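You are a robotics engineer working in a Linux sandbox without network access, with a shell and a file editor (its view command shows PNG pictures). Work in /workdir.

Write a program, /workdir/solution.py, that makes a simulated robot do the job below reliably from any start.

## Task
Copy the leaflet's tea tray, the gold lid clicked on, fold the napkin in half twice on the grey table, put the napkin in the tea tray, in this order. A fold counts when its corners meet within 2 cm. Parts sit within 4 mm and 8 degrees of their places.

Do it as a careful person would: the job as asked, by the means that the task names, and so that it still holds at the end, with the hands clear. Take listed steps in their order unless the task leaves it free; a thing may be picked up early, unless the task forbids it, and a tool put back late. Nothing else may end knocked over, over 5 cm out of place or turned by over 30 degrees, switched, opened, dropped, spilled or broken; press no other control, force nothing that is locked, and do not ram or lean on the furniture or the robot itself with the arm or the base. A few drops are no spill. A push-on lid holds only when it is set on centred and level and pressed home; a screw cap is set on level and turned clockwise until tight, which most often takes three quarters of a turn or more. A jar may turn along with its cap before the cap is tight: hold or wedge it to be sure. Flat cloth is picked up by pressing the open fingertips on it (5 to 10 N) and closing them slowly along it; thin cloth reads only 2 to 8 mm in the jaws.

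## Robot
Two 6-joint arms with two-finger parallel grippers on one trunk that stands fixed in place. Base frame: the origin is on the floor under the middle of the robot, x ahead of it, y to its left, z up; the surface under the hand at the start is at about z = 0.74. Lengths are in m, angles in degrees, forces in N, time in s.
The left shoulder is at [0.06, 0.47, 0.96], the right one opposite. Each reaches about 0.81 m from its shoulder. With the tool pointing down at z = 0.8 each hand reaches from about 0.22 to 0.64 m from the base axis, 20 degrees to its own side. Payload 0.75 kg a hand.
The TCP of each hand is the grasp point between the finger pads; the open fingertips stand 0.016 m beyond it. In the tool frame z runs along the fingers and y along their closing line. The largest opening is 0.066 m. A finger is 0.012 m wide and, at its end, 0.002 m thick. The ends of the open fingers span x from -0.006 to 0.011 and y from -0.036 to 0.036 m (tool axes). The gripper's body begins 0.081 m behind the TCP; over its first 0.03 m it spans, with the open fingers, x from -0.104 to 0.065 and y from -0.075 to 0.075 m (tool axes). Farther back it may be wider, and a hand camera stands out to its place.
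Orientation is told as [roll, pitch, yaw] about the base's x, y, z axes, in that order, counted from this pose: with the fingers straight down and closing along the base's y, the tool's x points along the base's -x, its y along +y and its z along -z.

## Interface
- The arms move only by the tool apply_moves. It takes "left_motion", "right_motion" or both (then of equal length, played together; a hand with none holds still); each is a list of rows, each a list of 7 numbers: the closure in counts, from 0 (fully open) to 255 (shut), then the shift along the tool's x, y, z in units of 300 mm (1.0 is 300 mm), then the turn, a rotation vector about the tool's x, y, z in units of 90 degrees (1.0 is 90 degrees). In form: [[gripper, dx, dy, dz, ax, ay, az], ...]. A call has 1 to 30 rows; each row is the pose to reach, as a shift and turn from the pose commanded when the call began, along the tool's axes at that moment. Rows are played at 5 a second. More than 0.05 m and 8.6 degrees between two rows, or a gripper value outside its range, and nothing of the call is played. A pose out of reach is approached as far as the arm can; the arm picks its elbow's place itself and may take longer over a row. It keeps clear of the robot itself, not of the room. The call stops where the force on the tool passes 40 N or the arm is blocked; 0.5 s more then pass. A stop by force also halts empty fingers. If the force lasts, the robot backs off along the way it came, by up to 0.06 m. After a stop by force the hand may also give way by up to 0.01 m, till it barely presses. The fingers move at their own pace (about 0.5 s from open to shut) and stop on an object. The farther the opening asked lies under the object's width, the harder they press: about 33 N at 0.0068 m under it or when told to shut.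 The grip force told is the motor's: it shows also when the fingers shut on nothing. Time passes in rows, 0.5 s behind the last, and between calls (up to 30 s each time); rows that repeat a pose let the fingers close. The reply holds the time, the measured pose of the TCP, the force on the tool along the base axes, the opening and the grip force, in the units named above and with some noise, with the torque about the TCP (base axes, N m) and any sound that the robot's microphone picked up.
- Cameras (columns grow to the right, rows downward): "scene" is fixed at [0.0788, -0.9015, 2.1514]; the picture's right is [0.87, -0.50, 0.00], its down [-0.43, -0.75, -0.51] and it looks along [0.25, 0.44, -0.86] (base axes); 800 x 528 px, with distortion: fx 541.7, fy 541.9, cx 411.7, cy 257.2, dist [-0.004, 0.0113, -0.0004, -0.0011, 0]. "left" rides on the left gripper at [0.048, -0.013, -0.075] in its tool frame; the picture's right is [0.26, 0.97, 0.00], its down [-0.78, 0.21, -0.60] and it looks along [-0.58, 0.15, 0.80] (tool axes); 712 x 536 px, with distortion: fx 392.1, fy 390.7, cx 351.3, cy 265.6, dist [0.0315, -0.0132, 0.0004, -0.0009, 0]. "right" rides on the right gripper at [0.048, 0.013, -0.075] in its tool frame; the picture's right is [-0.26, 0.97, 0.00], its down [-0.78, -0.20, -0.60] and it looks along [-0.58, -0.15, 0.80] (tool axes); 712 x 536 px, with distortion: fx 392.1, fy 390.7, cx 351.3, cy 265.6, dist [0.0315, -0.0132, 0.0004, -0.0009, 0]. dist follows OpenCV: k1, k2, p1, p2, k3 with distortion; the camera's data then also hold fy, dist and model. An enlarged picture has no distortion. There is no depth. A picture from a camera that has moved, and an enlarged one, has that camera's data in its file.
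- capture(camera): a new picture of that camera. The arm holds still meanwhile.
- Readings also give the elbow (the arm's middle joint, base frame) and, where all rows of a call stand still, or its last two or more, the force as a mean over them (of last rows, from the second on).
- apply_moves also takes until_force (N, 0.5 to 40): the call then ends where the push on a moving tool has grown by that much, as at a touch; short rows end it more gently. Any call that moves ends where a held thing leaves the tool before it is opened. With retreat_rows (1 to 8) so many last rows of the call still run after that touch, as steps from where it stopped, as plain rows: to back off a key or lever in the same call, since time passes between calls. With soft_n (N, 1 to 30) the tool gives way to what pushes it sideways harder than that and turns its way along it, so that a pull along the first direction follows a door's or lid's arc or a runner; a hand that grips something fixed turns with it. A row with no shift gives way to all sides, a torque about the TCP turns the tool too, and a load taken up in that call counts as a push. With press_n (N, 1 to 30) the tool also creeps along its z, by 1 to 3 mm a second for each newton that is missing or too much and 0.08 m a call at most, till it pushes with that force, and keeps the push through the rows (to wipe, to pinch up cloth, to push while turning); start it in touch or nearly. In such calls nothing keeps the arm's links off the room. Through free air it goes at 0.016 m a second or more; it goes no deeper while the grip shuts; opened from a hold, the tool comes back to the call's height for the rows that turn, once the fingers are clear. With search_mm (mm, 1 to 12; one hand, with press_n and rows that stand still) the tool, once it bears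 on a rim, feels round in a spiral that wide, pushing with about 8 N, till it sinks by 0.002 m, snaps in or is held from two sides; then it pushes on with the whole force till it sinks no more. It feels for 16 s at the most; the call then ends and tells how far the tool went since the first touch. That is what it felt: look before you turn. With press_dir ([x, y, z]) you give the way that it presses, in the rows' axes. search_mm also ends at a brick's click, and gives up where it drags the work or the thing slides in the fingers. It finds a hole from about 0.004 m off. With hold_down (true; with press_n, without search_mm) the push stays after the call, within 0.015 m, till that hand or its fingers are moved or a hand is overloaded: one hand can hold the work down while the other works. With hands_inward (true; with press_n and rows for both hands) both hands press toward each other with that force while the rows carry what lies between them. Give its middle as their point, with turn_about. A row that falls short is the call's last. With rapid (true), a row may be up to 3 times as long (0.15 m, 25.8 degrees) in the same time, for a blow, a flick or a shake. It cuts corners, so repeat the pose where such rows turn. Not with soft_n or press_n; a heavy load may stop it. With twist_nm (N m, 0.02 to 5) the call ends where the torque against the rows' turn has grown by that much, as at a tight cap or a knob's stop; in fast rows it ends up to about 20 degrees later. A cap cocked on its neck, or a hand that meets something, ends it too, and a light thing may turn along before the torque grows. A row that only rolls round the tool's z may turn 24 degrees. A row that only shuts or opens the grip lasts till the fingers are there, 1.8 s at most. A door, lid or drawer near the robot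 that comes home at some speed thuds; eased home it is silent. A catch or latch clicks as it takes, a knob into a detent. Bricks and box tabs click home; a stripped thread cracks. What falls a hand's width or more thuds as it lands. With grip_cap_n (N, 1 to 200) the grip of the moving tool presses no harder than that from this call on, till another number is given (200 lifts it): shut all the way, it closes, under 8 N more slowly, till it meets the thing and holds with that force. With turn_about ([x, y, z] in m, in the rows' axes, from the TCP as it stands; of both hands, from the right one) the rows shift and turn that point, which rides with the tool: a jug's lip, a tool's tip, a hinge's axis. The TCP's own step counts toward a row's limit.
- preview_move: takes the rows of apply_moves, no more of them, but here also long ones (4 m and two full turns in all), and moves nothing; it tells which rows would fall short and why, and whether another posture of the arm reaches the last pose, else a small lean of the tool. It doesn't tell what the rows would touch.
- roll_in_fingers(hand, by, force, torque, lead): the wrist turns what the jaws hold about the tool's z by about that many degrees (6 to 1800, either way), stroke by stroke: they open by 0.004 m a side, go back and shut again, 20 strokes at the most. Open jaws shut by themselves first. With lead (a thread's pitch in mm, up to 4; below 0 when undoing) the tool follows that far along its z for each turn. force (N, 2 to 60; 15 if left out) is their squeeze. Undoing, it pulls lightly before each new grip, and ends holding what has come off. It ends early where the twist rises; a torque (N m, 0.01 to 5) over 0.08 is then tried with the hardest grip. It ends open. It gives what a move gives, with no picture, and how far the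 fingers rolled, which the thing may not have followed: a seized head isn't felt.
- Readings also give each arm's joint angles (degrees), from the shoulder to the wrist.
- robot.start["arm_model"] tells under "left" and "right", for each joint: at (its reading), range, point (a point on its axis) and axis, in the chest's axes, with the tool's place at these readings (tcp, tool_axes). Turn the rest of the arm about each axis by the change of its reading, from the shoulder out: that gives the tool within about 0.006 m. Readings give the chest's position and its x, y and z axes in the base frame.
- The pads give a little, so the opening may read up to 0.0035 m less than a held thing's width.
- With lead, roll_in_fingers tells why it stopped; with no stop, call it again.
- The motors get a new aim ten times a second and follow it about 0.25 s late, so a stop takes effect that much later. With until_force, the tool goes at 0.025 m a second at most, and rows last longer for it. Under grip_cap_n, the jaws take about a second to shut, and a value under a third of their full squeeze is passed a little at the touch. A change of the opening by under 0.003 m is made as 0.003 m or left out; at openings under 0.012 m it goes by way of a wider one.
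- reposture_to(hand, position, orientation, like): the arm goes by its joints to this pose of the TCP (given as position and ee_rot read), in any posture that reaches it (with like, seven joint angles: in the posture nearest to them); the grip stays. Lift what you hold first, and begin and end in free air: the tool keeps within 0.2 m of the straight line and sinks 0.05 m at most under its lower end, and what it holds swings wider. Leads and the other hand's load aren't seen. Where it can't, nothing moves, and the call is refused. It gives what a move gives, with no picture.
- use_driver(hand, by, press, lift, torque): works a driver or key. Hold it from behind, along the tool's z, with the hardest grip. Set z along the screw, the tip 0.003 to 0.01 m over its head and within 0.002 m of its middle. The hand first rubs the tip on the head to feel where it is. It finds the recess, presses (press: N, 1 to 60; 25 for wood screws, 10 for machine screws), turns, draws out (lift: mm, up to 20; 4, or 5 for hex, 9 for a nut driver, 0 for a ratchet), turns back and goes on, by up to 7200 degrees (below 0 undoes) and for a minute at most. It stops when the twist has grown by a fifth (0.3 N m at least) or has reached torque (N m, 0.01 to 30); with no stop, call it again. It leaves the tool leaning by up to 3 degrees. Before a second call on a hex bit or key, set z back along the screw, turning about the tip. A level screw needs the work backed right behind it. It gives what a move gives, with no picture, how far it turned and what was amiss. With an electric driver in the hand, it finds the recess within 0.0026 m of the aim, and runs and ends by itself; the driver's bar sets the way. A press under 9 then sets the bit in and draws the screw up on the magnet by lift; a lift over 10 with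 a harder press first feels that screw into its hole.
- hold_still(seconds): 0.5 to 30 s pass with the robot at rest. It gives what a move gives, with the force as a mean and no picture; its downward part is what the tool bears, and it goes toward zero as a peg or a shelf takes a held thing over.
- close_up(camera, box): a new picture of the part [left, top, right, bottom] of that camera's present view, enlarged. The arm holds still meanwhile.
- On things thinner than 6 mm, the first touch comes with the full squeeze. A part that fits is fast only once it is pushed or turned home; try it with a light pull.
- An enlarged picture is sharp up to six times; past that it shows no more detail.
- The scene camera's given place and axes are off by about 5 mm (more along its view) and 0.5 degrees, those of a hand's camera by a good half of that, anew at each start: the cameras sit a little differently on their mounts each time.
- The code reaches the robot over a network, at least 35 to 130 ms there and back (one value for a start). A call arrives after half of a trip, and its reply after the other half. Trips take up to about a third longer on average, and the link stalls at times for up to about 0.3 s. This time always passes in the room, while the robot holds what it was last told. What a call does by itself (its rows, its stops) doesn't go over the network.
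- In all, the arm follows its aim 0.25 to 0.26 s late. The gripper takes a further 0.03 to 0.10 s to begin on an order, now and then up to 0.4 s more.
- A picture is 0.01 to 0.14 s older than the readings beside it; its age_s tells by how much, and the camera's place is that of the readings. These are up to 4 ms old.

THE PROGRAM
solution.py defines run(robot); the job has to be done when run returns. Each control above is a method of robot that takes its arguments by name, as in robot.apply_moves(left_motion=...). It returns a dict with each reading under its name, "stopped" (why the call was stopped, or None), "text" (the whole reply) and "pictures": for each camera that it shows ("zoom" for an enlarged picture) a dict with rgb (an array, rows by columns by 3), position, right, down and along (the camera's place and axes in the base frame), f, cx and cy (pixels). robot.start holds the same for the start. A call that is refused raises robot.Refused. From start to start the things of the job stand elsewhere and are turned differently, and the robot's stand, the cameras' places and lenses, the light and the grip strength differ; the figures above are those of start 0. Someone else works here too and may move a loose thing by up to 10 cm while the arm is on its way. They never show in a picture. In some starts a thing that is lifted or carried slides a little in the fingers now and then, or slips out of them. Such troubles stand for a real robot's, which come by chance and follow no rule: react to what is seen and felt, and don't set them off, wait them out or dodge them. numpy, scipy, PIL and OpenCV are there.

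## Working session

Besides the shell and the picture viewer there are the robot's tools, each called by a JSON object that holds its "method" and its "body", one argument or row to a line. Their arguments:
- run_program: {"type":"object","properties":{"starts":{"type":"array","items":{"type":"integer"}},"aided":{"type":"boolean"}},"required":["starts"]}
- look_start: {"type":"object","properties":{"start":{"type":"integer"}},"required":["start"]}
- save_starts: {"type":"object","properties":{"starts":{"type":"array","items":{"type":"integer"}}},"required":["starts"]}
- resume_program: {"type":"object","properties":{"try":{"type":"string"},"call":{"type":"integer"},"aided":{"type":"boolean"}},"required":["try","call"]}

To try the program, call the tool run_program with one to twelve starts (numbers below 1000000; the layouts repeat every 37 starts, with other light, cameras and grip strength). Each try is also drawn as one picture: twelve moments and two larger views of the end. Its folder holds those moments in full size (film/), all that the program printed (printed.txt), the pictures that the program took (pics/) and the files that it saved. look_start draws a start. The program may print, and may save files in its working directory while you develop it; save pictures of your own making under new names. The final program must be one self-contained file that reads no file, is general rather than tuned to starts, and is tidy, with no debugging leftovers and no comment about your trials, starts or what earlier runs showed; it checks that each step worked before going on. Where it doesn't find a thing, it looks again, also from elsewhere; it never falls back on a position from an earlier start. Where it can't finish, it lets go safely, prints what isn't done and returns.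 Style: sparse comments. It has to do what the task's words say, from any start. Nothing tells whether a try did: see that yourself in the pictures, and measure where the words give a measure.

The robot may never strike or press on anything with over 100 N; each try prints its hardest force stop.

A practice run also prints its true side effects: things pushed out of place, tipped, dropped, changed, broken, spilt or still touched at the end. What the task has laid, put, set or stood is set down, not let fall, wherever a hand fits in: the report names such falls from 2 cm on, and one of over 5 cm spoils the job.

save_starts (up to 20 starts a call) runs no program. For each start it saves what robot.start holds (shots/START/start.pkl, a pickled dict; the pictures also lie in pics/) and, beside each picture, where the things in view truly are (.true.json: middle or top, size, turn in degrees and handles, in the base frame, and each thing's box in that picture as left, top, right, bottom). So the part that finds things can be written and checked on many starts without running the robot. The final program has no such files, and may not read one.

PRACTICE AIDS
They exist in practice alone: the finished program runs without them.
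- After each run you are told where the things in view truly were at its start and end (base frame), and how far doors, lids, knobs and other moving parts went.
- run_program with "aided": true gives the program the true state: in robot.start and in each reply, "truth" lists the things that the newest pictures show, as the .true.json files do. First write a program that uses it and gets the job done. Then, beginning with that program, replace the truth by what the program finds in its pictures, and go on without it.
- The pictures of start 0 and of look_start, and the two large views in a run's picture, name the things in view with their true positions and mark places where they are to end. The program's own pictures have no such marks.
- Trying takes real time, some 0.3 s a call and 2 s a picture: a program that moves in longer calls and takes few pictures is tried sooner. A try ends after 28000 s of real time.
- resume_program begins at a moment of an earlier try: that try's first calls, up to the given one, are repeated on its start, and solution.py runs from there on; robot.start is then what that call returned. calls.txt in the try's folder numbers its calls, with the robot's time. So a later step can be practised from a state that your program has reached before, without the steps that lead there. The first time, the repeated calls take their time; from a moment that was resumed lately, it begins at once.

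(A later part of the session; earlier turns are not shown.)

```bash
cd /workdir; cat src/d_job.py
```

```text
PINCH = np.array([0.0035, 0.0, 0.015])
PARTS_AREA = (0.2, 0.0), (0.84, 0.66)


def clearance(points, things):
    """The least distance from points to the things, taken as cylinders."""
    least = 1.0
    for thing in things:
        offsets = points - thing.place
        z = offsets @ thing.axis
        out = np.sqrt(np.maximum((offsets ** 2).sum(-1) - z ** 2, 0)) - thing.kind.radius
        up = np.maximum(z - thing.kind.height, -z)
        least = min(least, np.where((out > 0) & (up > 0), np.hypot(out, up), np.maximum(out, up)).min())
    return least


class Held:
    """A part in the fingers, with its pose in the tool frame."""

    def __init__(self, kind, local):
        self.kind, self.local = kind, local

    def seen_from(self, tool):
        fit = Fit(*compose(tool, self.local))
        fit.kind = self.kind
        return fit

    def tool_for(self, place, axis, axes):
        """The tool's pose, as near the given axes as can be, that stands the part on a place."""
        axes = swing(axes @ self.local[1][:, 2], axis) @ axes
        return place - axes @ self.local[0], axes


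class Bench:
    """The two arms and what they know of the table."""

    def __init__(self, robot):
        readings = dict(robot.start)
        self.left, self.right = self.arms = [Arm(robot, readings, side) for side in ("left", "right")]
        self.tray = Thing(None)
        self.loose, self.placed, self.landmarks = [], [], [self.tray]

    def calibrate(self):
        calibrate(self.arms, self.landmarks)

    def doubt(self, arm):
        """How far the tilt of the arm's camera may be off."""
        count = sum(1 if thing.kind else 3 for thing in self.landmarks for look in thing.looks if look[0] is arm)
        return 0.05 if count < 8 else 0.02

    def obstacles(self, but=None):
        return [thing for thing in self.loose + self.placed if thing is not but]

    def route(self, arm, goal, margin=0.014):
        """The lowest way to a pose, up, across and down, that keeps the hand and its load off everything."""
        start, points = arm.pose(), hand_points(FULL_OPENING if arm.held is None else arm.read("opening"))
        if arm.held:
            points = np.vstack([points, arm.held.local[0] + body_points(arm.held.kind) @ arm.held.local[1].T])
        across = np.cross(unit(at(goal[0] - start[0], 0)), UP)
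        middle = turn(turn_vector(goal[1] @ start[1].T) / 2) @ start[1]
        for lift in np.arange(0, 0.2, 0.015):
            for aside in (0, 0.05, -0.05, 0.1, -0.1):
                lows = [TABLE_Z + TRAY_HEIGHT * (p[1] < -0.1) + 0.012 - (points @ axes.T)[:, 2].min() + lift for p, axes in (start, goal)]
                ends = [(at(p, max(p[2], *lows)), axes) for p, axes in (start, goal)]
                stops = [ends[0]] + [((ends[0][0] + ends[1][0]) / 2 + aside * across, middle)] * bool(aside) + [ends[1]]
                poses = arm.line(stops[1:], 0.02, stops[0])
                if all(arm.reaches(*pose) and pose[0][0] > 0.23 for pose in poses):
                    if clearance(np.vstack([p + points @ axes.T for p, axes in poses[1:-1] or poses]), self.obstacles()) > margin:
                        return stops[int(norm(ends[0][0] - start[0]) < 0.002):] + [goal] * bool(norm(ends[1][0] - goal[0]) > 1e-6)
        return None

    def travel(self, arm, goal):
        stops = self.route(arm, goal) or self.route(arm, goal, 0.002)
        if stops is None:
            stops = [(at(arm.pose()[0], max(arm.pose()[0][2], 0.95)), arm.pose()[1]), self.rest_pose(arm, 0.97),
                     (at(goal[0], max(goal[0][2], 0.95)), goal[1]), goal]
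        reply = arm.move(*stops)
        self.check_hold(arm)
        if reply["stopped"]:
            raise Trouble(f"the {arm.side} arm was stopped on its way: {reply['stopped']}")

    def check_hold(self, arm):
        if arm.held and arm.read("opening") < arm.held.kind.width * 0.6 - 0.004:
            name, arm.held = arm.held.kind.name, None
            raise Trouble(f"the {name} slipped out")

    @staticmethod
    def rest_pose(arm, z=0.95):
        return np.array([0.42, 0.33 * arm.outward, z]), hand_axes(-20 * arm.outward)

    def park(self, arm):
        if arm.pose()[0][1] * arm.outward < 0.25:
            self.travel(arm, self.rest_pose(arm))

    @staticmethod
    def view_pose(arm, point, distance, swivel=0):
        """A pose from which the point shows clear of the fingers, from as straight above as the arm can."""
        ray = unit(np.array([0.002, 0, 0.06]) - arm.camera[0])
        for lean in range(-18, 50, 4):
            axes = hand_axes(arm.bearing(point) + swivel, lean)
            place = point - axes @ (arm.camera[0] + distance * ray)
            if arm.reaches(place, axes, 0.01) and place[0] > 0.24:
                return place, axes
        return None

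    def notice(self, view, low, high):
        """Enters the loose parts that a picture shows within an area."""
        doubt = self.doubt(view.arm)
        wanted = list(PARTS)
        for thing in self.placed + [view.arm.held] * bool(view.arm.held):
            wanted.remove(thing.kind)
        seen = []
        for fit in view.find_parts(dict.fromkeys(wanted), low, high, doubt, self.placed):
            if any(norm((fit.place - thing.place)[:2]) < 0.035 for thing in self.placed):
                continue
            same = [thing for thing in self.loose if thing.kind is fit.kind and thing not in seen]
            same.sort(key=lambda thing: norm((thing.place - fit.place)[:2]))
            known = same and any(look[0] is view.arm for look in same[0].looks)
            if same and norm((same[0].place - fit.place)[:2]) < (0.004 + 1.6 * doubt * norm(fit.place - view.eye) + 0.015 * (not known)):
                thing = same[0]
            else:
                if same and len(same) + sum(thing.kind is fit.kind for thing in seen) >= wanted.count(fit.kind):
                    self.loose.remove(same[0])
                thing = Thing(fit.kind)
                self.loose.append(thing)
                self.landmarks.append(thing)
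            thing.seen(view, fit)
            seen.append(thing)
        self.calibrate()
        return seen

    def search(self, arm, low, high, found, distance=0.36):
        """Looks over an area, from the pose that shows most that is unseen, till found() or all is seen."""
        cells = np.array([(x, y, TABLE_Z + 0.02) for x in np.arange(low[0], high[0], 0.025) for y in np.arange(low[1], high[1], 0.025)])
        need = np.ones(len(cells))
        poses = [self.view_pose(arm, cell, distance, swivel) for cell in cells[::11] for swivel in (-35, 0, 35)]
        poses = [pose for pose in poses if pose]
        view = arm.look() if not hasattr(arm, "view") else arm.view
        arm.view = view
        room = cv2.distanceTransform(view.clear.astype(np.uint8), cv2.DIST_L2, 3)
        shown = []
        for pose in poses:
            eye, axes = compose(pose, arm.camera)
            local = (cells - eye) @ axes
            spots = np.clip(local[:, :2] / np.maximum(local[:, 2:], 0.01) * view.f + view.centre, 0, np.array(room.shape[::-1]) - 1).astype(int)
            steep = unit(eye - cells)[:, 2]
            shown.append((room[spots[:, 1], spots[:, 0]] > 0.03 * view.f / norm(local)) * np.clip(3 * steep - 1.6, 0, 0.9))
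        for _ in range(10):
            if found() or not poses:
                break
            gains = np.array(shown) @ need
            best = int(np.argmax(gains))
            if gains[best] < 4:
                break
            need *= 1 - shown.pop(best)
            self.travel(arm, poses.pop(best))
            self.notice(arm.look(), low, high)
        return found()

    def find_tray(self):
        arm = self.right
        for point in ((0.45, -0.38), (0.5, -0.28), (0.5, -0.5), (0.38, -0.2), (0.58, -0.4)):
            self.travel(arm, self.view_pose(arm, at(point, TABLE_Z), 0.38))
            view = arm.look()
            fit = view.find_tray(self.doubt(arm))
            if fit and fit.share > 0.6 and fit.count > 200:
                self.tray.seen(view, fit)
                self.calibrate()
                break
        else:
            raise Trouble("the tray was not found")
        for offset, distance, swivel in (((0.08, -0.06), 0.22, -30), ((0.08, 0.09), 0.2, 25)):
            pose = self.view_pose(arm, self.tray.place + self.tray.axes @ at(offset, TRAY_HEIGHT), distance, swivel)
            if pose:
                self.travel(arm, pose)
                self.see_tray(arm.look(), 2)

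    def see_tray(self, view, slack=1.0):
        things = self.obstacles() + ([view.arm.held.seen_from(view.tool)] if view.arm.held else [])
        mark = self.tray.axes.T @ (view.tool[0] - self.tray.place) * [1, 1, 0]

        def edges(place, axes, eye):
            return tray_edges(place - axes @ mark, axes, eye)

        spread = np.array([0.003, 0.003, 0.002, 0.008, 0.008, 0.01]) * slack
        fit = view.fit(edges, self.tray.place + self.tray.axes @ mark, self.tray.axes, spread, things, TRAY_TINT)
        fit.place = fit.place - fit.axes @ mark
        if fit.share < 0.45 or fit.count < 30:
            return None
        if fit.count > 100:
            self.tray.seen(view, fit)
            self.calibrate()
        return fit

    @staticmethod
    def grasp_pose(kind, place, heading, lean):
        axes = hand_axes(heading, lean)
        return place + max(kind.grasp, 0.003 + 0.006 * abs(np.sin(np.radians(lean)))) * UP - axes @ PINCH, axes

    def grasp_costs(self, arm, kind, place, lean, opening, things):
        """For each heading at which the hand can hold the part at that place: (cost, heading)."""
        points, costs = hand_points(opening), []
        for swivel in range(-120, 121, 10):
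            tool, axes = self.grasp_pose(kind, place, arm.bearing(place) + swivel, lean)
            if arm.reaches(tool, axes, 0.008) and arm.reaches(tool + 0.04 * UP, axes, 0.004):
                hand = tool + points @ axes.T
                room = clearance(np.vstack([hand, hand + 0.025 * UP, hand - 0.03 * axes[:, 2]]), things)
                if room > 0.001 and hand[points[:, 2] < 0, 2].min() > TABLE_Z + 0.008:
                    tight = max(0.016 - room, 0) / 0.003
                    straight = max(0.45 - inverse(arm.side, tool, axes)[4], 0) / 0.1
                    stretch = max(arm.span(tool, axes) - 0.57, 0) / 0.015
                    costs.append((tight ** 2 + straight ** 2 + stretch ** 2 + (swivel / 60) ** 2, arm.bearing(place) + swivel))
        return costs

    def plan(self, arm, thing, goals):
        """The lean and headings with which the arm takes the part and sets it on one of the goals (place, cost)."""
        kind, things, best = thing.kind, self.obstacles(thing), None
        for lean in (0, 5, 10, 15, 20, 25, 30, 35, 40, 45, 50):
            if best and best[0] < (lean / 14) ** 2:
                break
            takes = self.grasp_costs(arm, kind, thing.place, lean, min(kind.width + 0.02, FULL_OPENING), things)
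            for place, cost in goals if takes else ():
                near = [other for other in things if norm((other.place - place)[:2]) > 0.01]
                for put, heading in self.grasp_costs(arm, kind, place, lean, kind.width + 0.006, near):
                    total = (lean / 14) ** 2 + min(takes)[0] + cost + put
                    if best is None or total < best[0]:
                        best = total, lean, min(takes)[1], place, heading
        return best and best[1:]

    def spots(self, arm, thing):
        """Free places between the arms where a part can wait for the other hand, with their costs."""
        other, spots = self.arms[arm is self.left], []
        for x in (0.36, 0.39, 0.42, 0.46):
            for y in (-0.06, -0.03, 0.0, 0.03):
                place = np.array([x, y, TABLE_Z])
                room = clearance(place[None] + 0.005 * UP, self.obstacles(thing))
                inside = self.napkin_depth(place)
                if room > 0.07 and abs(inside) > 0.035:
                    stretch = max(norm((place - other.shoulder)[:2]) - 0.55, 0) / 0.025
                    spots.append((place + 0.0015 * (inside > 0) * UP, stretch ** 2 + max(0.13 - room, 0) * 30))
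        return spots

    def napkin_depth(self, place):
        corners = self.napkin
        return min(cross(unit(b - a), place[:2] - a) for a, b in zip(corners, np.roll(corners, -1, 0)))

    def see_held(self, view, slack=1.0):
        held = view.arm.held
        guess = held.seen_from(view.tool)
        fit = view.fit_part(held.kind, guess.place, guess.axis, np.array([0.002, 0.002, 0.002, 0.04, 0.04, 0]) * slack)
        if fit.share < 0.5 and slack < 2:
            return self.see_held(view, 3)
        if fit.share > 0.4:
            held.local = relative(view.tool, (fit.place, fit.axes))
        LOG(f"   held {held.kind.name} share {fit.share:.2f} n {fit.count} at {np.round(held.local[0] * 1000, 1)} tilt {np.round(np.degrees(fit.axis[:2]), 1)}")
        return fit.share > 0.4

    def take(self, arm, thing, goals):
        """Picks the part up, and returns the goal and the hand's axes for setting it down."""
        kind = thing.kind
        arm.open_to(FULL_OPENING)
        for _ in range(4):
            plan = self.plan(arm, thing, goals)
            if not plan:
                raise Trouble(f"the {arm.side} hand cannot get at the {kind.name}")
            lean, heading, goal, goal_heading = plan
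            tool, axes = self.grasp_pose(kind, thing.place, heading, lean)
            back = max(kind.height - kind.grasp + 0.022, 0.04)
            above = back * UP - 0.03 * at(axes[:, 2], 0) - 0.012 * axes[:, 0]
            self.travel(arm, arm.drawn_in(tool + above, axes))
            arm.resync()
            view = arm.look()
            expected = thing.place
            seen = self.notice(view, expected[:2] - 0.13, expected[:2] + 0.13)
            same = [other for other in seen if other.kind is kind and (other is thing or thing not in self.loose)]
            if not same:
                self.loose = [other for other in self.loose if other is not thing]
                raise Trouble(f"the {kind.name} is not where it was")
            thing = same[0]
            LOG(f"  take {kind.name} {arm.side} lean {lean} heading {heading:.0f} off {np.round((thing.last_seen()[0] - expected) * 1000, 1)}")
            if norm((thing.place - expected)[:2]) < 0.012:
                break
        else:
            raise Trouble(f"the {kind.name} does not stay put")
        place = thing.last_seen()[0]
        tool, axes = self.grasp_pose(kind, place, heading, lean)
        arm.open_to(kind.width + 0.02)
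        over = tool + (kind.height - kind.grasp + 0.005) * UP
        arm.move((over, axes), step=0.015)
        arm.settle(over, axes, 0.0015, 2)
        arm.move((tool, axes), step=0.012)
        arm.settle(tool, axes, 0.0012, 2)
        LOG(f"   miss {np.round(axes.T @ (arm.pose()[0] - tool) * 1000, 1)}")
        local = relative(arm.pose(), (place, np.eye(3)))
        arm.set_opening(0)
        self.loose.remove(thing)
        LOG(f"   opening {arm.read('opening')} force {arm.read('finger_force')}")
        if abs(arm.read("opening") + 0.0015 - kind.width) > 0.005:
            arm.set_opening(kind.width + 0.02)
            arm.move((tool + above, axes), step=0.015)
            raise Trouble(f"the grasp missed the {kind.name}")
        arm.held = Held(kind, (local[0] - [0, (local[0] + local[1][:, 2] * kind.grasp)[1], 0], local[1]))
        arm.move((tool + 0.015 * UP, axes), step=0.01)
        self.check_hold(arm)
        return goal, hand_axes(goal_heading, lean)

    def let_go(self, arm, extra):
        """Opens a little, and lifts the hand clear of the part."""
        kind, (place, axes) = arm.held.kind, arm.pose()
        arm.relax()
        arm.set_opening(kind.width + extra)
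        arm.held = None
        arm.move((place + (kind.height - kind.grasp + 0.008) * UP, axes), step=0.012)
        arm.open_to(FULL_OPENING)
        arm.move((place + max(kind.height - kind.grasp + 0.03, 0.045) * UP - 0.03 * at(axes[:, 2], 0) - 0.012 * axes[:, 0], axes))
        arm.resync()

    def set_down(self, arm, place, axes):
        held = arm.held
        tool, axes = held.tool_for(place, UP, axes)
        self.travel(arm, (tool + 0.016 * UP, axes))
        self.see_held(arm.look())
        tool, axes = held.tool_for(place, UP, axes)
        arm.move((tool + 0.006 * UP, axes), (tool - 0.005 * UP, axes), step=0.004)
        self.check_hold(arm)
        LOG(f"   set down {np.round((arm.pose()[0] - tool) * 1000, 1)} F {arm.read('wrist_force')}")
        thing = Thing(held.kind)
        thing.place = at(held.seen_from(arm.pose()).place, TABLE_Z)
        self.let_go(arm, 0.014)
        self.loose.append(thing)
        self.landmarks.append(thing)
        self.notice(arm.look(), place[:2] - 0.05, place[:2] + 0.05)

    def seat(self, arm, seat, drop, axes):
        """Sets the held part into its seat, given in the tray's frame, which it enters by drop."""
        held, tray = arm.held, (self.tray.place, self.tray.axes)
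        tool, axes = held.tool_for(tray[0] + tray[1] @ seat, UP, axes)
        self.travel(arm, (tool + (drop + 0.014) * UP, axes))
        for gap in (0.005, 0.003, 0.003):
            view = arm.look()
            self.see_held(view)
            fit = self.see_tray(view)
            LOG(f"   tray {fit and (round(fit.share, 2), fit.count, np.round((fit.place + fit.axes @ seat - tray[0] - tray[1] @ seat) * 1000, 1))}")
            if fit:
                local = relative(view.tool, (fit.place, fit.axes))
                tray = compose(arm.pose(), local)
            tool, axes = held.tool_for(tray[0] + tray[1] @ seat, UP, axes)
            miss = held.seen_from(arm.pose()).place - tray[0] - tray[1] @ seat
            LOG(f"   over seat {np.round(miss * 1000, 1)}")
            if gap < 0.005 and norm(miss[:2]) < 0.001:
                break
            arm.settle(tool + (drop + gap) * UP, axes, 0.0006)
            self.check_hold(arm)
        arm.move((tool - 0.004 * UP, axes), step=0.003)
        self.check_hold(arm)
        LOG(f"   seated {np.round((arm.pose()[0] - tool) * 1000, 1)} F {arm.read('wrist_force')}")
        if arm.pose()[0][2] - tool[2] > drop / 2:
            reply = arm.feel([[arm.grip] + [0] * 6] * 3, press_n=10, search_mm=4, press_dir=(axes.T @ -UP).tolist())
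            LOG(f"   searched {np.round((arm.pose()[0] - tool) * 1000, 1)} {reply['stopped']} | {reply['text'][-300:]}")
        if held.kind is GOLD_LID:
            reply = arm.feel([[arm.grip] + [0] * 6] * 10, press_n=26, press_dir=(axes.T @ -UP).tolist())
            LOG(f"   pressed {np.round((arm.pose()[0] - tool) * 1000, 1)} {reply['stopped']} | {reply['text'][-300:]}")
        self.let_go(arm, 0.008)
        thing = Thing(held.kind, TABLE_Z + seat[2])
        thing.place = self.tray.place + self.tray.axes @ seat
        self.placed.append(thing)
        view = arm.look()
        fit = view.fit_part(held.kind, tray[0] + tray[1] @ seat, UP, [0.002, 0.002, 0.003, 0.05, 0.05, 0], self.obstacles(thing) if held.kind in (CUP, POT, CADDY) else ())
        tray = self.see_tray(view)
        if tray:
            top = tray.axes.T @ (fit.place + fit.axes @ thing.mark - tray.place) - thing.mark
            LOG(f"   after share {fit.share:.2f} off {np.round((top - seat) * 1000, 1)} tilt {np.round(np.degrees(tray.axes.T @ fit.axis)[:2], 1)}")
            thing.seat = at(top, seat[2])
        else:
            thing.seat = seat
        return thing

    def install(self, kind, seat, drop):
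        for _ in range(6):
            try:
                def found():
                    return [thing for thing in self.loose if thing.kind is kind]
                if not found() and not self.search(self.left, *PARTS_AREA, found):
                    raise Trouble(f"the {kind.name} was not found")
                thing = min(found(), key=lambda thing: thing.place[1])
                goals = [(self.tray.place + self.tray.axes @ seat, 0)]
                if norm((thing.place - self.right.shoulder)[:2]) < 0.64 and self.plan(self.right, thing, goals):
                    self.park(self.left)
                    return self.seat(self.right, seat, drop, self.take(self.right, thing, goals)[1])
                self.park(self.right)
                self.set_down(self.left, *self.take(self.left, thing, self.spots(self.left, thing)))
            except Trouble as trouble:
                print(trouble)
        raise Trouble(f"the {kind.name} is not in its place")

    def lay_tray(self):
        floor = TRAY_HEIGHT - SOCKET_DEPTH
        cup = self.install(CUP, at(SOCKETS[0], floor), SOCKET_DEPTH)
        self.install(CUP, at(SOCKETS[1], floor), SOCKET_DEPTH)
        self.install(STRAINER, cup.seat + 0.028 * UP, 0.026)
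        pot = self.install(POT, at(SOCKETS[2], floor), SOCKET_DEPTH)
        caddy = self.install(CADDY, at(SOCKETS[3], floor), SOCKET_DEPTH)
        self.install(POT_LID, pot.seat + 0.068 * UP, 0.007)
        self.install(GOLD_LID, caddy.seat + 0.056 * UP, 0.011)

    def begin(self, start):
        for arm in self.arms:
            camera, share = View(start["pictures"][arm.side], arm).fit_camera()
            if share > 0.6:
                arm.camera = camera
            arm.view = View(start["pictures"][arm.side], arm)
            arm.resync()
        self.find_tray()
        self.search(self.left, *PARTS_AREA, lambda: len(self.loose) == len(PARTS) and self.doubt(self.left) < 0.03)
```

```bash
cd /workdir; cat src/b_see.py
```

```text
class Kind:
    """A round part. In mm: its profile (radius, height), its rings (radius, height, dip toward the eye) and the height
    of the fingertips on it. Then the limits of its top's looks, as View.looks gives them."""

    def __init__(self, name, profile, rings, grasp, looks):
        self.name, self.looks = name, np.array(looks)
        self.radii, self.heights = np.array(profile).T / 1000
        self.rings = np.array(rings) / 1000
        self.height, self.radius = self.heights[-1], self.radii.max()
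        self.grasp = grasp / 1000
        self.width = 2 * self.radius_at(self.grasp + np.arange(0, 0.012, 0.001)).max()

    def radius_at(self, heights):
        return np.interp(heights, self.heights, self.radii)

    def depth(self, place, axis, points):
        """How deep points lie in the part; below 0 outside it."""
        offsets = points - place
        z = offsets @ axis
        r = np.sqrt(np.maximum((offsets ** 2).sum(-1) - z ** 2, 0))
        return np.minimum(self.radius_at(z) - r, np.minimum(z, self.height - z))

    def hides(self, place, axis, points, eye, margin):
        rays = unit(eye - points)
        nearest = ((place + axis * self.height / 2 - points) * rays).sum(-1)
        steps = np.clip(nearest[:, None] + np.linspace(-0.045, 0.045, 46), 0.001, norm(eye - points)[:, None])
        return self.depth(place, axis, points[:, None] + steps[..., None] * rays[:, None]).max(1) > -margin

    def edges(self, place, axes, eye):
        axis = axes[:, 2]
        height = (eye - place) @ axis
        out = eye - place - height * axis
        u = unit(out)
        v = np.cross(axis, u)
        a = np.linspace(0, 2 * np.pi, 48, endpoint=False)[:, None]
        points = [r * (np.cos(a) * u + np.sin(a) * v) + (z - sag * np.cos(a)) * axis for r, z, sag in self.rings]
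        tangents = [np.cos(a) * v - np.sin(a) * u] * len(points)
        z = np.arange(0.003, self.height - 0.003, 0.0002)
        r, slope = self.radius_at(z), (self.radius_at(z + 0.002) - self.radius_at(z - 0.002)) / 0.004
        cosine = np.clip((r + slope * (height - z)) / (norm(out) + 1e-9), -1, 1)
        run = np.cumsum(np.hypot(r * np.gradient(np.arccos(cosine)), 0.0002 * norm(unit(eye - place) @ axes[:, :2]))) // 0.003
        keep = (np.diff(run, prepend=0) > 0) & (abs(cosine) < 1) & (abs(slope) < 0.42)
        z, r, slope, cosine = (x[keep, None] for x in (z, r, slope, cosine))
        for side in (1, -1):
            outward = cosine * u + side * np.sqrt(1 - cosine ** 2) * v
            points.append(r * outward + z * axis)
            tangents.append(axis + slope * outward)
        points, tangents = place + np.vstack(points), np.vstack(tangents)
        seen = ~self.hides(place, axis, points, eye, -0.0007)
        return points[seen], tangents[seen]


CUP = Kind("cup", [(20, 0), (21, 1), (21.5, 12), (23.3, 20), (26.6, 31), (27, 40), (26.9, 53), (26, 54)],
           [(27, 53.5, 0), (23.8, 53.6, 0.1), (21.1, 0.7, -0.4)],
           34, [(-0.35, 0), (-0.35, -0.06), (-1.3, 0.1), (-2.2, -0.5)])
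POT = Kind("honey pot", [(20, 0), (20.9, 1), (21.2, 12), (22.7, 18), (25.8, 32), (25.1, 45), (19.5, 63), (20.7, 74), (20.3, 75)],
           [(20.9, 74.3, 0.1), (17.8, 74.7, 0.6), (20.5, 0.7, -0.4)],
           31, [(0.01, 0.15), (-0.17, -0.01), (-1.2, 0.45), (-2.2, -0.5)])
CADDY = Kind("caddy", [(25, 0), (25, 56), (23.3, 56.1), (23.3, 66), (22.5, 67)],
             [(23, 66, -0.6), (20.4, 67.2, 0.3), (24.9, 56, 0.3), (24.9, 0.4, -0.4)],
             38, [(0.15, 0.4), (-0.45, -0.18), (-1.7, -0.6), (-2.2, 0)])
GOLD_LID = Kind("gold lid", [(26, 0), (25.9, 15), (25, 16)],
                [(25, 15.8, 0), (25.8, 0.2, 0.2)],
                7.5, [(-0.05, 0.4), (-1.2, -0.2), (-0.6, 0.9), (-0.5, 0.2)])
POT_LID = Kind("pot lid", [(14, 0), (14, 6.9), (22.5, 7), (22.5, 9.5), (7.1, 12.5), (7.5, 19), (7.9, 26), (5, 29)],
               [(22.8, 8.4, 0.5)],
               16, [(-0.1, 0.12), (-0.1, 0.09), (0.14, 0.9), (-0.55, 0.15)])
STRAINER = Kind("strainer", [(16.5, 0), (22.5, 25.9), (28.5, 26), (28.5, 29)],
                [(28.4, 28.9, 0), (21.6, 29, 0), (16, 0.3, -0.3)],
                21, [(-0.04, 0.12), (-0.045, 0.09), (-0.85, 0.2), (-1.15, 0.05)])
PARTS = [CUP, CUP, STRAINER, POT, CADDY, POT_LID, GOLD_LID]

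TABLE_Z, TRAY_HEIGHT, SOCKET_DEPTH = 0.74, 0.018, 0.012
TRAY_TINT = np.array([0.7, 0.6, -0.5])
TRAY_HALF = np.array([0.16, 0.15])
BASIN = np.array([[-0.153, -0.143], [0.066, 0.143]])
SOCKETS = np.array([[0.113, 0.105, 0.0225], [0.113, 0.035, 0.0225], [0.113, -0.035, 0.0225], [0.113, -0.105, 0.026]])


def box_corners(low, high):
    return np.array([[low[0], low[1]], [high[0], low[1]], [high[0], high[1]], [low[0], high[1]]])


def tray_edges(place, axes, eye):
    """The tray's outline, basin and sockets, each running with the bright wood on its left."""
    eye = axes.T @ (eye - place)
    points, tangents = [], []
    for corners, outer in ((box_corners(-TRAY_HALF, TRAY_HALF), True), (box_corners(*BASIN)[::-1], False)):
        for a, b in zip(corners, np.roll(corners, -1, 0)):
            side_shows = outer and cross(b - a, eye[:2] - a) < 0
            line = a + np.linspace(0.02, 0.98, 56)[:, None] * (b - a)
            points.append(np.c_[line, np.full(56, 0 if side_shows else TRAY_HEIGHT)])
            tangents.append(np.tile(at(unit(b - a), 0), (56, 1)))
    a = np.linspace(0, 2 * np.pi, 40, endpoint=False)
    for x, y, r in SOCKETS:
        points.append(np.c_[x + r * np.cos(a), y + r * np.sin(a), 0 * a + TRAY_HEIGHT])
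        tangents.append(np.c_[np.sin(a), -np.cos(a), 0 * a])
    return place + np.vstack(points) @ axes.T, np.vstack(tangents) @ axes.T


def finger_edges(opening):
    """The fingers' outline in the tool frame, running with the finger on its right."""
    tip_back, tip_front = np.array([-1.23, -0.1, 15]), np.array([8.55, -0.1, 15])
    lines = [(tip_back, tip_front, 8, 0.15, 0.85), ([8.55, 2.27, 15], [15.73, 17.03, -20], 20, 0.04, 0.75),
             ([-17.39, 4.37, -30], tip_back, 24, 0, 0.96)]
    points, tangents = [], []
    for side in (1, -1):
        for a, b, count, begin, end in lines:
            a, b = ((np.array(p) / 1000 + [0, opening / 2, 0]) * [1, side, 1] for p in (a, b))
            points.append(a + np.linspace(begin, end, count)[:, None] * (b - a))
            tangents.append(np.tile(unit(b - a) * side, (count, 1)))
    return np.vstack(points), np.vstack(tangents)


class Fit:
    """Where a model's edges lie in a picture, and what share of them was found there."""

    def __init__(self, place, axes, share=0.0, count=0, in_view=0.0):
        self.place, self.axes, self.share, self.count, self.in_view = place, axes, share, count, in_view
        self.axis = axes[:, 2]


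class View:
    """A picture of a hand's camera, without its distortion, placed by the arm's calibration."""

    FINGER = np.array([[-1.2, -0.1, 15], [8.6, -0.1, 15], [8.6, 2.3, 15], [14.5, 14.5, -14], [21, 29, -40], [5, 45, -60],
                       [-28.2, 7.4, -60]]) / 1000

    def __init__(self, picture, arm):
        self.arm, self.joints, self.opening = arm, arm.joints(), arm.read("opening")
        self.f, self.centre = picture["f"], np.array([picture["cx"], picture["cy"]])
        lens = np.array([[self.f, 0, picture["cx"]], [0, self.f, picture["cy"]], [0, 0, 1]])
        given = lens * [[1, 1, 1], [1, picture.get("fy", self.f) / self.f, 1], [1, 1, 1]]
        size = picture["rgb"].shape[1::-1]
        maps = cv2.initUndistortRectifyMap(given, np.array(picture.get("dist", [0] * 5), float), None, lens, size, cv2.CV_32FC1)
        rgb = cv2.remap(picture["rgb"], *maps, cv2.INTER_CUBIC, borderMode=cv2.BORDER_REPLICATE)
        self.rgb = cv2.GaussianBlur(rgb.astype(np.float32), (0, 0), 0.8)
        self.update()

    def update(self):
        self.tool = forward(self.arm.side, self.joints + self.arm.bias)
        self.eye, self.axes = compose(self.tool, self.arm.camera)
        hidden = np.zeros(self.rgb.shape[:2], np.uint8)
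        for side in (1, -1):
            corners = (self.FINGER + [0, self.opening / 2, 0]) * [1, side, 1]
            cv2.fillPoly(hidden, [np.round(self.project(self.tool[0] + corners @ self.tool[1].T)).astype(np.int32)], 1)
        self.clear = cv2.dilate(hidden, np.ones((9, 9), np.uint8)) == 0
        self.clear[:3] = self.clear[-3:] = self.clear[:, :3] = self.clear[:, -3:] = False

    def project(self, points):
        local = (points - self.eye) @ self.axes
        return np.clip(local[..., :2] / np.maximum(local[..., 2:], 0.003) * self.f + self.centre, -9000, 9000)

    def sample(self, pixels):
        flat = pixels.reshape(len(pixels), -1, 2).astype(np.float32)
        return cv2.remap(self.rgb, flat, None, cv2.INTER_LINEAR, borderMode=cv2.BORDER_REPLICATE).reshape(*pixels.shape[:-1], 3)

    def shows(self, pixels):
        spots = np.clip(np.round(pixels).astype(int), 0, np.array(self.clear.shape[::-1]) - 1)
        return self.clear[spots[..., 1], spots[..., 0]]

    def unhidden(self, points, things, margin=0.002):
        seen = self.shows(self.project(points))
        for thing in things:
            if seen.any():
                seen[seen] = ~thing.kind.hides(thing.place, thing.axis, points[seen], self.eye, margin)
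        return seen

    def steps_across(self, pixels, normals, reach, tint):
        """Edge strength (0 to 1) at half-pixel steps along the normals, and each peak's exact offset."""
        offsets = np.arange(-2 * reach - 3, 2 * reach + 4) / 2
        spots = pixels[:, None] + offsets[:, None] * normals[:, None]
        along = normals[:, None, ::-1] * [1, -1]
        before, after = self.sample(spots - 1.5 * along), self.sample(spots + 1.5 * along)
        colours = (before + after + self.sample(spots)) / 3
        change = colours[:, 4:] - colours[:, :-4]
        size = norm(change) if tint is None else np.maximum(change @ tint, 0)
        left, middle, right = size[:, :-2], size[:, 1:-1], size[:, 2:]
        peak = (middle >= left) & (middle > right) & self.shows(spots[:, 3:-3])
        contrast = np.maximum(middle - 0.8 * norm(after - before)[:, 3:-3], 0) / (colours[:, 3:-3].mean(2) + 60)
        exact = offsets[3:-3] + 0.25 * (left - right) / np.minimum(left - 2 * middle + right, -1e-6)
        return peak * contrast ** 2 / (contrast ** 2 + 0.045 ** 2), exact

    def fit(self, edges, place, axes, spread, things=(), tint=None, pivot=0.0):
        """Lays a model's edges on the picture's: a random search within the spread (3 shifts, 3 turns), then least squares."""
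        spread, change = np.array(spread, float), np.zeros(6)
        middle = place + pivot * axes[:, 2]
        draws = np.random.default_rng(0).normal(size=(2500, 6)) * spread
        draws[0] = 0
        for scale in (1, 0.5, 0.25, 0.1, 0, 0, 0, 0):
            rotation = turn(change[3:])
            fit = Fit(middle + change[:3] + rotation @ (place - middle), rotation @ axes)
            points, tangents = edges(fit.place, fit.axes, self.eye)
            seen = self.unhidden(points, things)
            if seen.sum() < 12:
                return fit
            points, tangents = points[seen], tangents[seen]
            pixels = self.project(points)
            normals = unit(self.project(points + 1e-4 * tangents) - pixels)[:, ::-1] * [1, -1]
            moves = [*np.eye(3), *(np.cross(e, points - middle - change[:3]) for e in np.eye(3))]
            slopes = np.array([((self.project(points + 1e-5 * m) - pixels) * normals).sum(1) for m in moves]).T / 1e-5
            if scale:
                shifts = (scale * draws @ slopes.T).astype(np.float32)
                reach = int(min(2.5 * shifts.std(0).max(), 90)) + 3
                strength = self.steps_across(pixels, normals, reach, tint)[0]
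                slack = max(0.22 * shifts.std(), 0.7)
                soft = strength.copy()
                for k in range(1, int(4 * slack) + 1):
                    near = strength * np.exp(-(k / 2 / slack) ** 2 / 2)
                    soft[:, k:] = np.maximum(soft[:, k:], near[:, :-k])
                    soft[:, :-k] = np.maximum(soft[:, :-k], near[:, k:])
                soft[:, [0, -1]] = 0
                scores = soft[np.arange(len(points)), np.clip(np.round(2 * (shifts + reach)).astype(int), 0, 4 * reach)].mean(1)
                change += scale * draws[np.argmax(scores - 0.006 * (((change + scale * draws) / (spread + 1e-9)) ** 2).sum(1))]
            else:
                strength, exact = self.steps_across(pixels, normals, 3, tint)
                best = np.arange(len(points)), np.argmax(strength * np.exp(-(np.arange(-6, 7) / 5) ** 2), 1)
                strength, misses = strength[best], np.clip(exact[best], -4, 4)
                weights = 0.5 * strength / (1 + (misses / 0.8) ** 2)
                prior = np.diag(1 / (spread + 1e-6) ** 2)
                change += np.linalg.solve(slopes.T * weights @ slopes + prior, slopes.T @ (weights * misses) - prior @ change)
        fit.share, fit.count, fit.in_view = np.mean(strength * np.exp(-(misses / 1.5) ** 2)), len(points), seen.mean()
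        return fit

    def fit_part(self, kind, place, axis, spread, things=()):
        return self.fit(kind.edges, place, axes_about(axis), spread, things, pivot=kind.rings[0][1])

    def fit_tray(self, place, axes, spread, things=()):
        return self.fit(tray_edges, place, axes, spread, things, TRAY_TINT)

    def fit_camera(self):
        """The camera's pose in the tool frame, from where the open fingers lie in the picture."""
        points, tangents = finger_edges(self.opening)
        self.clear[3:-3, 3:-3] = True
        fit = self.fit(lambda place, axes, eye: (place + points @ axes.T, tangents @ axes.T), *self.tool,
                       [0.003] * 3 + [0.004] * 3, tint=np.full(3, 0.6), pivot=-0.075)
        return relative((fit.place, fit.axes), (self.eye, self.axes)), fit.share

    def from_above(self, z, low, high, cell):
        """The picture laid on a level plane: the plane's points, their colours and which of them show."""
        x, y = np.meshgrid(np.arange(low[0], high[0], cell), np.arange(low[1], high[1], cell))
        points = np.dstack([x, y, np.full_like(x, z)])
        pixels = self.project(points)
        return points, self.sample(pixels), self.shows(pixels)

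    def likely_places(self, outlines, z, low, high, cell, blur, count):
        """Where on a level plane the picture's edges best follow one of the outlines (points and tangents about 0)."""
        border = max(abs(points).max() for points, _ in outlines) + cell
        points, colours, shown = self.from_above(z, np.subtract(low, border), np.add(high, border), cell)
        gy, gx = np.gradient(np.log(colours + 40), axis=(0, 1))
        energy = (gx ** 2 + gy ** 2).sum(2) + 0.025 ** 2
        fields = [cv2.GaussianBlur(f / energy * shown, (0, 0), blur / cell) for f in ((gy ** 2 - gx ** 2).sum(2), -2 * (gx * gy).sum(2))]
        half, scores = int(border / cell) + 1, []
        for outline, tangents in outlines:
            columns, rows = (np.round(outline[:, :2] / cell).astype(int) + half).T
            angles, score = 2 * np.arctan2(tangents[:, 1], tangents[:, 0]), 0
            for field, weights in zip(fields, (np.cos(angles), np.sin(angles))):
                kernel = np.zeros((2 * half + 1, 2 * half + 1), np.float32)
                np.add.at(kernel, (rows, columns), weights / len(outline))
                score = score + cv2.filter2D(field.astype(np.float32), -1, kernel, borderType=cv2.BORDER_CONSTANT)
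            scores.append(score * np.all((points[..., :2] >= low) & (points[..., :2] <= high), 2))
        best = np.max(scores, 0)
        peaks = np.argwhere((best > 0.08) & (best >= cv2.dilate(best, np.ones((13, 13), np.uint8))))
        peaks = sorted(map(tuple, peaks), key=lambda peak: -best[peak])[:count]
        return [(points[peak], np.argmax([score[peak] for score in scores])) for peak in peaks]

    def likely_parts(self, kind, low, high, count):
        a = np.linspace(0, 2 * np.pi, 120, endpoint=False)
        radius, height, _ = kind.rings[0]
        rings = [(np.c_[np.cos(a), np.sin(a)] * radius * scale, np.c_[-np.sin(a), np.cos(a)]) for scale in (0.88, 0.94, 1, 1.06)]
        return [p - height * UP for p, _ in self.likely_places(rings, TABLE_Z + height, low, high, 0.0015, 0.001, count)]

    def note_grey(self):
        """Keeps the table's colour, as this camera shows it."""
        _, colours, shown = self.from_above(TABLE_Z, (0.31, -0.42), (0.66, 0.52), 0.004)
        colours = colours[shown & (np.ptp(colours, axis=2) < 0.3 * colours.max(2)) & (colours.min(2) > 60)]
        if len(colours) > 900:
            self.arm.greys.append(np.median(colours, 0))
            self.arm.grey = np.median(self.arm.greys, 0)

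    def colours_on(self, fit, radii, height):
        a, r = (g.ravel()[:, None] for g in np.meshgrid(np.linspace(0, 6.1, 30), radii))
        pixels = self.project(fit.place + r * (np.cos(a) * fit.axes[:, 0] + np.sin(a) * fit.axes[:, 1]) + height * fit.axis)
        pixels = pixels[self.shows(pixels)]
        return self.sample(pixels) if len(pixels) else np.zeros((1, 3))

    def looks(self, kind, fit):
        """The top's log red/green, blue/green and brightness against the table, and its darkest tenth against its rim."""
        radius, height, _ = kind.rings[0]
        top, rim = self.colours_on(fit, radius * np.linspace(0.15, 0.7, 5), height), self.colours_on(fit, [radius - 0.0014], height)
        red, green, blue = np.log((np.median(top, 0) + 5) / (self.arm.grey + 5))
        return np.array([red - green, blue - green, green, np.log((np.percentile(top.mean(1), 10) + 5) / (np.median(rim.mean(1)) + 5))])

    def resembles(self, kind, fit):
        looks = self.looks(kind, fit)
        return bool(np.all((looks > kind.looks[:, 0]) & (looks < kind.looks[:, 1])))

    def find_parts(self, kinds, low, high, doubt, things=()):
        """The upright parts within an area, best first; doubt is how far the camera's tilt may be off."""
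        found = []
        for kind in kinds:
            for place in self.likely_parts(kind, low, high, 3 + int(9 * norm(np.subtract(high, low)))):
                if self.resembles_roughly(kind, place):
                    depth = 0.003 + 0.7 * doubt * norm(place - self.eye)
                    fit = self.fit_part(kind, place, UP, [0.004, 0.004, depth, doubt, doubt, 0], things)
                    fit.kind, fit.score = kind, fit.share + 0.0008 * fit.count - 0.02 * ((fit.place[2] - TABLE_Z) / depth) ** 2
                    if fit.share > 0.48 and fit.score > 0.55 and fit.in_view > 0.55 and self.resembles(kind, fit):
                        found.append(fit)
        kept = []
        for fit in sorted(found, key=lambda fit: -fit.score):
            top = fit.place + fit.kind.rings[0][1] * fit.axis
            if all(norm(np.cross(unit(top - self.eye), other.place + other.kind.rings[0][1] * other.axis - self.eye)) > 0.025 for other in kept):
                kept.append(fit)
        return kept

    def resembles_roughly(self, kind, place):
        looks = self.looks(kind, Fit(place, np.eye(3)))[:2]
        return np.all((looks > kind.looks[:2, 0] - 0.1) & (looks < kind.looks[:2, 1] + 0.1))

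    def find_tray(self, doubt):
        yaws = np.radians(np.arange(-24, 25, 6))
        outlines = [tray_edges(np.zeros(3), about_z(yaw), UP) for yaw in yaws]
        spread = [0.008, 0.008, 0.3 * doubt, doubt, doubt, 0.04]
        fits = [self.fit_tray(at(place, TABLE_Z), about_z(yaws[i]), spread)
                for place, i in self.likely_places(outlines, TABLE_Z + TRAY_HEIGHT, (0.3, -0.7), (0.7, 0), 0.003, 0.005, 5)]
        return max(fits, key=lambda fit: (fit.share - 0.4) * fit.count, default=None)


class Thing:
    """A part or the tray at one resting place, with every look that the hands have had at it there."""

    def __init__(self, kind, z=TABLE_Z):
        self.kind, self.z, self.looks = kind, z, []
        self.mark = np.array([0, 0, kind.rings[0][1] if kind else TRAY_HEIGHT])
        self.place, self.axes, self.axis = np.zeros(3), np.eye(3), UP

    def seen(self, view, fit):
        self.looks.append((view.arm, view.joints, relative(view.tool, (fit.place + fit.axes @ self.mark, fit.axes))))
        self.place, self.axes, self.axis = fit.place, fit.axes, fit.axis

    def last_seen(self):
        """Its pose by the last look alone: right for that hand, near where it looked from."""
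        arm, joints, local = self.looks[-1]
        place, axes = compose(forward(arm.side, joints + arm.bias), local)
        return place - (axes @ self.mark if self.kind is None else self.mark), axes


def calibrate(arms, things):
    """Finds the joints' offsets with which all looks at each thing agree and put it level at its known height."""
    things = [thing for thing in things if thing.looks]
    for sweep in range(4):
        size = 12 + 3 * len(things)
        normal, pull = np.diag([1 / BIAS_SPREAD ** 2] * 12 + [1e-3] * (size - 12)), np.zeros(size)
        pull[:12] = -np.concatenate([arm.bias for arm in arms]) / BIAS_SPREAD ** 2
        for k, thing in enumerate(things):
            yaw = np.arctan2(thing.axes[1, 0], thing.axes[0, 0])
            for arm, joints, local in thing.looks:
                tool = forward(arm.side, joints + arm.bias)
                (place, axes), (eye, _) = compose(tool, local), compose(tool, arm.camera)
                points, pivots = joint_axes(arm.side, joints + arm.bias)
                slopes, first = np.zeros((6, size)), 6 * arms.index(arm)
                slopes[:, first:first + 6] = np.c_[np.cross(pivots, place - points), pivots].T
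                slopes[[0, 1, 5], 12 + 3 * k + np.arange(3)] = -1
                miss = np.r_[place - at(thing.place, thing.z + thing.mark[2]), turn_vector(axes @ about_z(-yaw))]
                distance, ray = norm(place - eye), unit(place - eye)
                across = 0.001 + 0.005 * distance
                weights = np.zeros((6, 6))
                weights[:3, :3] = np.linalg.inv(across ** 2 * np.eye(3) + np.outer(ray, ray) * (0.05 * distance ** 2) ** 2 * bool(thing.kind))
                weights[3:, 3:] = np.eye(3) / 0.007 ** 2 * (thing.kind is None)
                weights /= 1 + (miss @ weights @ miss / 12 if sweep else 0)
                normal += slopes.T @ weights @ slopes
                pull -= slopes.T @ weights @ miss
        change = np.linalg.solve(normal, pull)
        for i, arm in enumerate(arms):
            arm.bias = arm.bias + change[6 * i:6 * i + 6]
        for thing, (x, y, yaw) in zip(things, change[12:].reshape(-1, 3)):
            thing.place, thing.axis = at(thing.place[:2] + [x, y], thing.z), UP
            thing.axes = about_z(np.arctan2(thing.axes[1, 0], thing.axes[0, 0]) + yaw)
```

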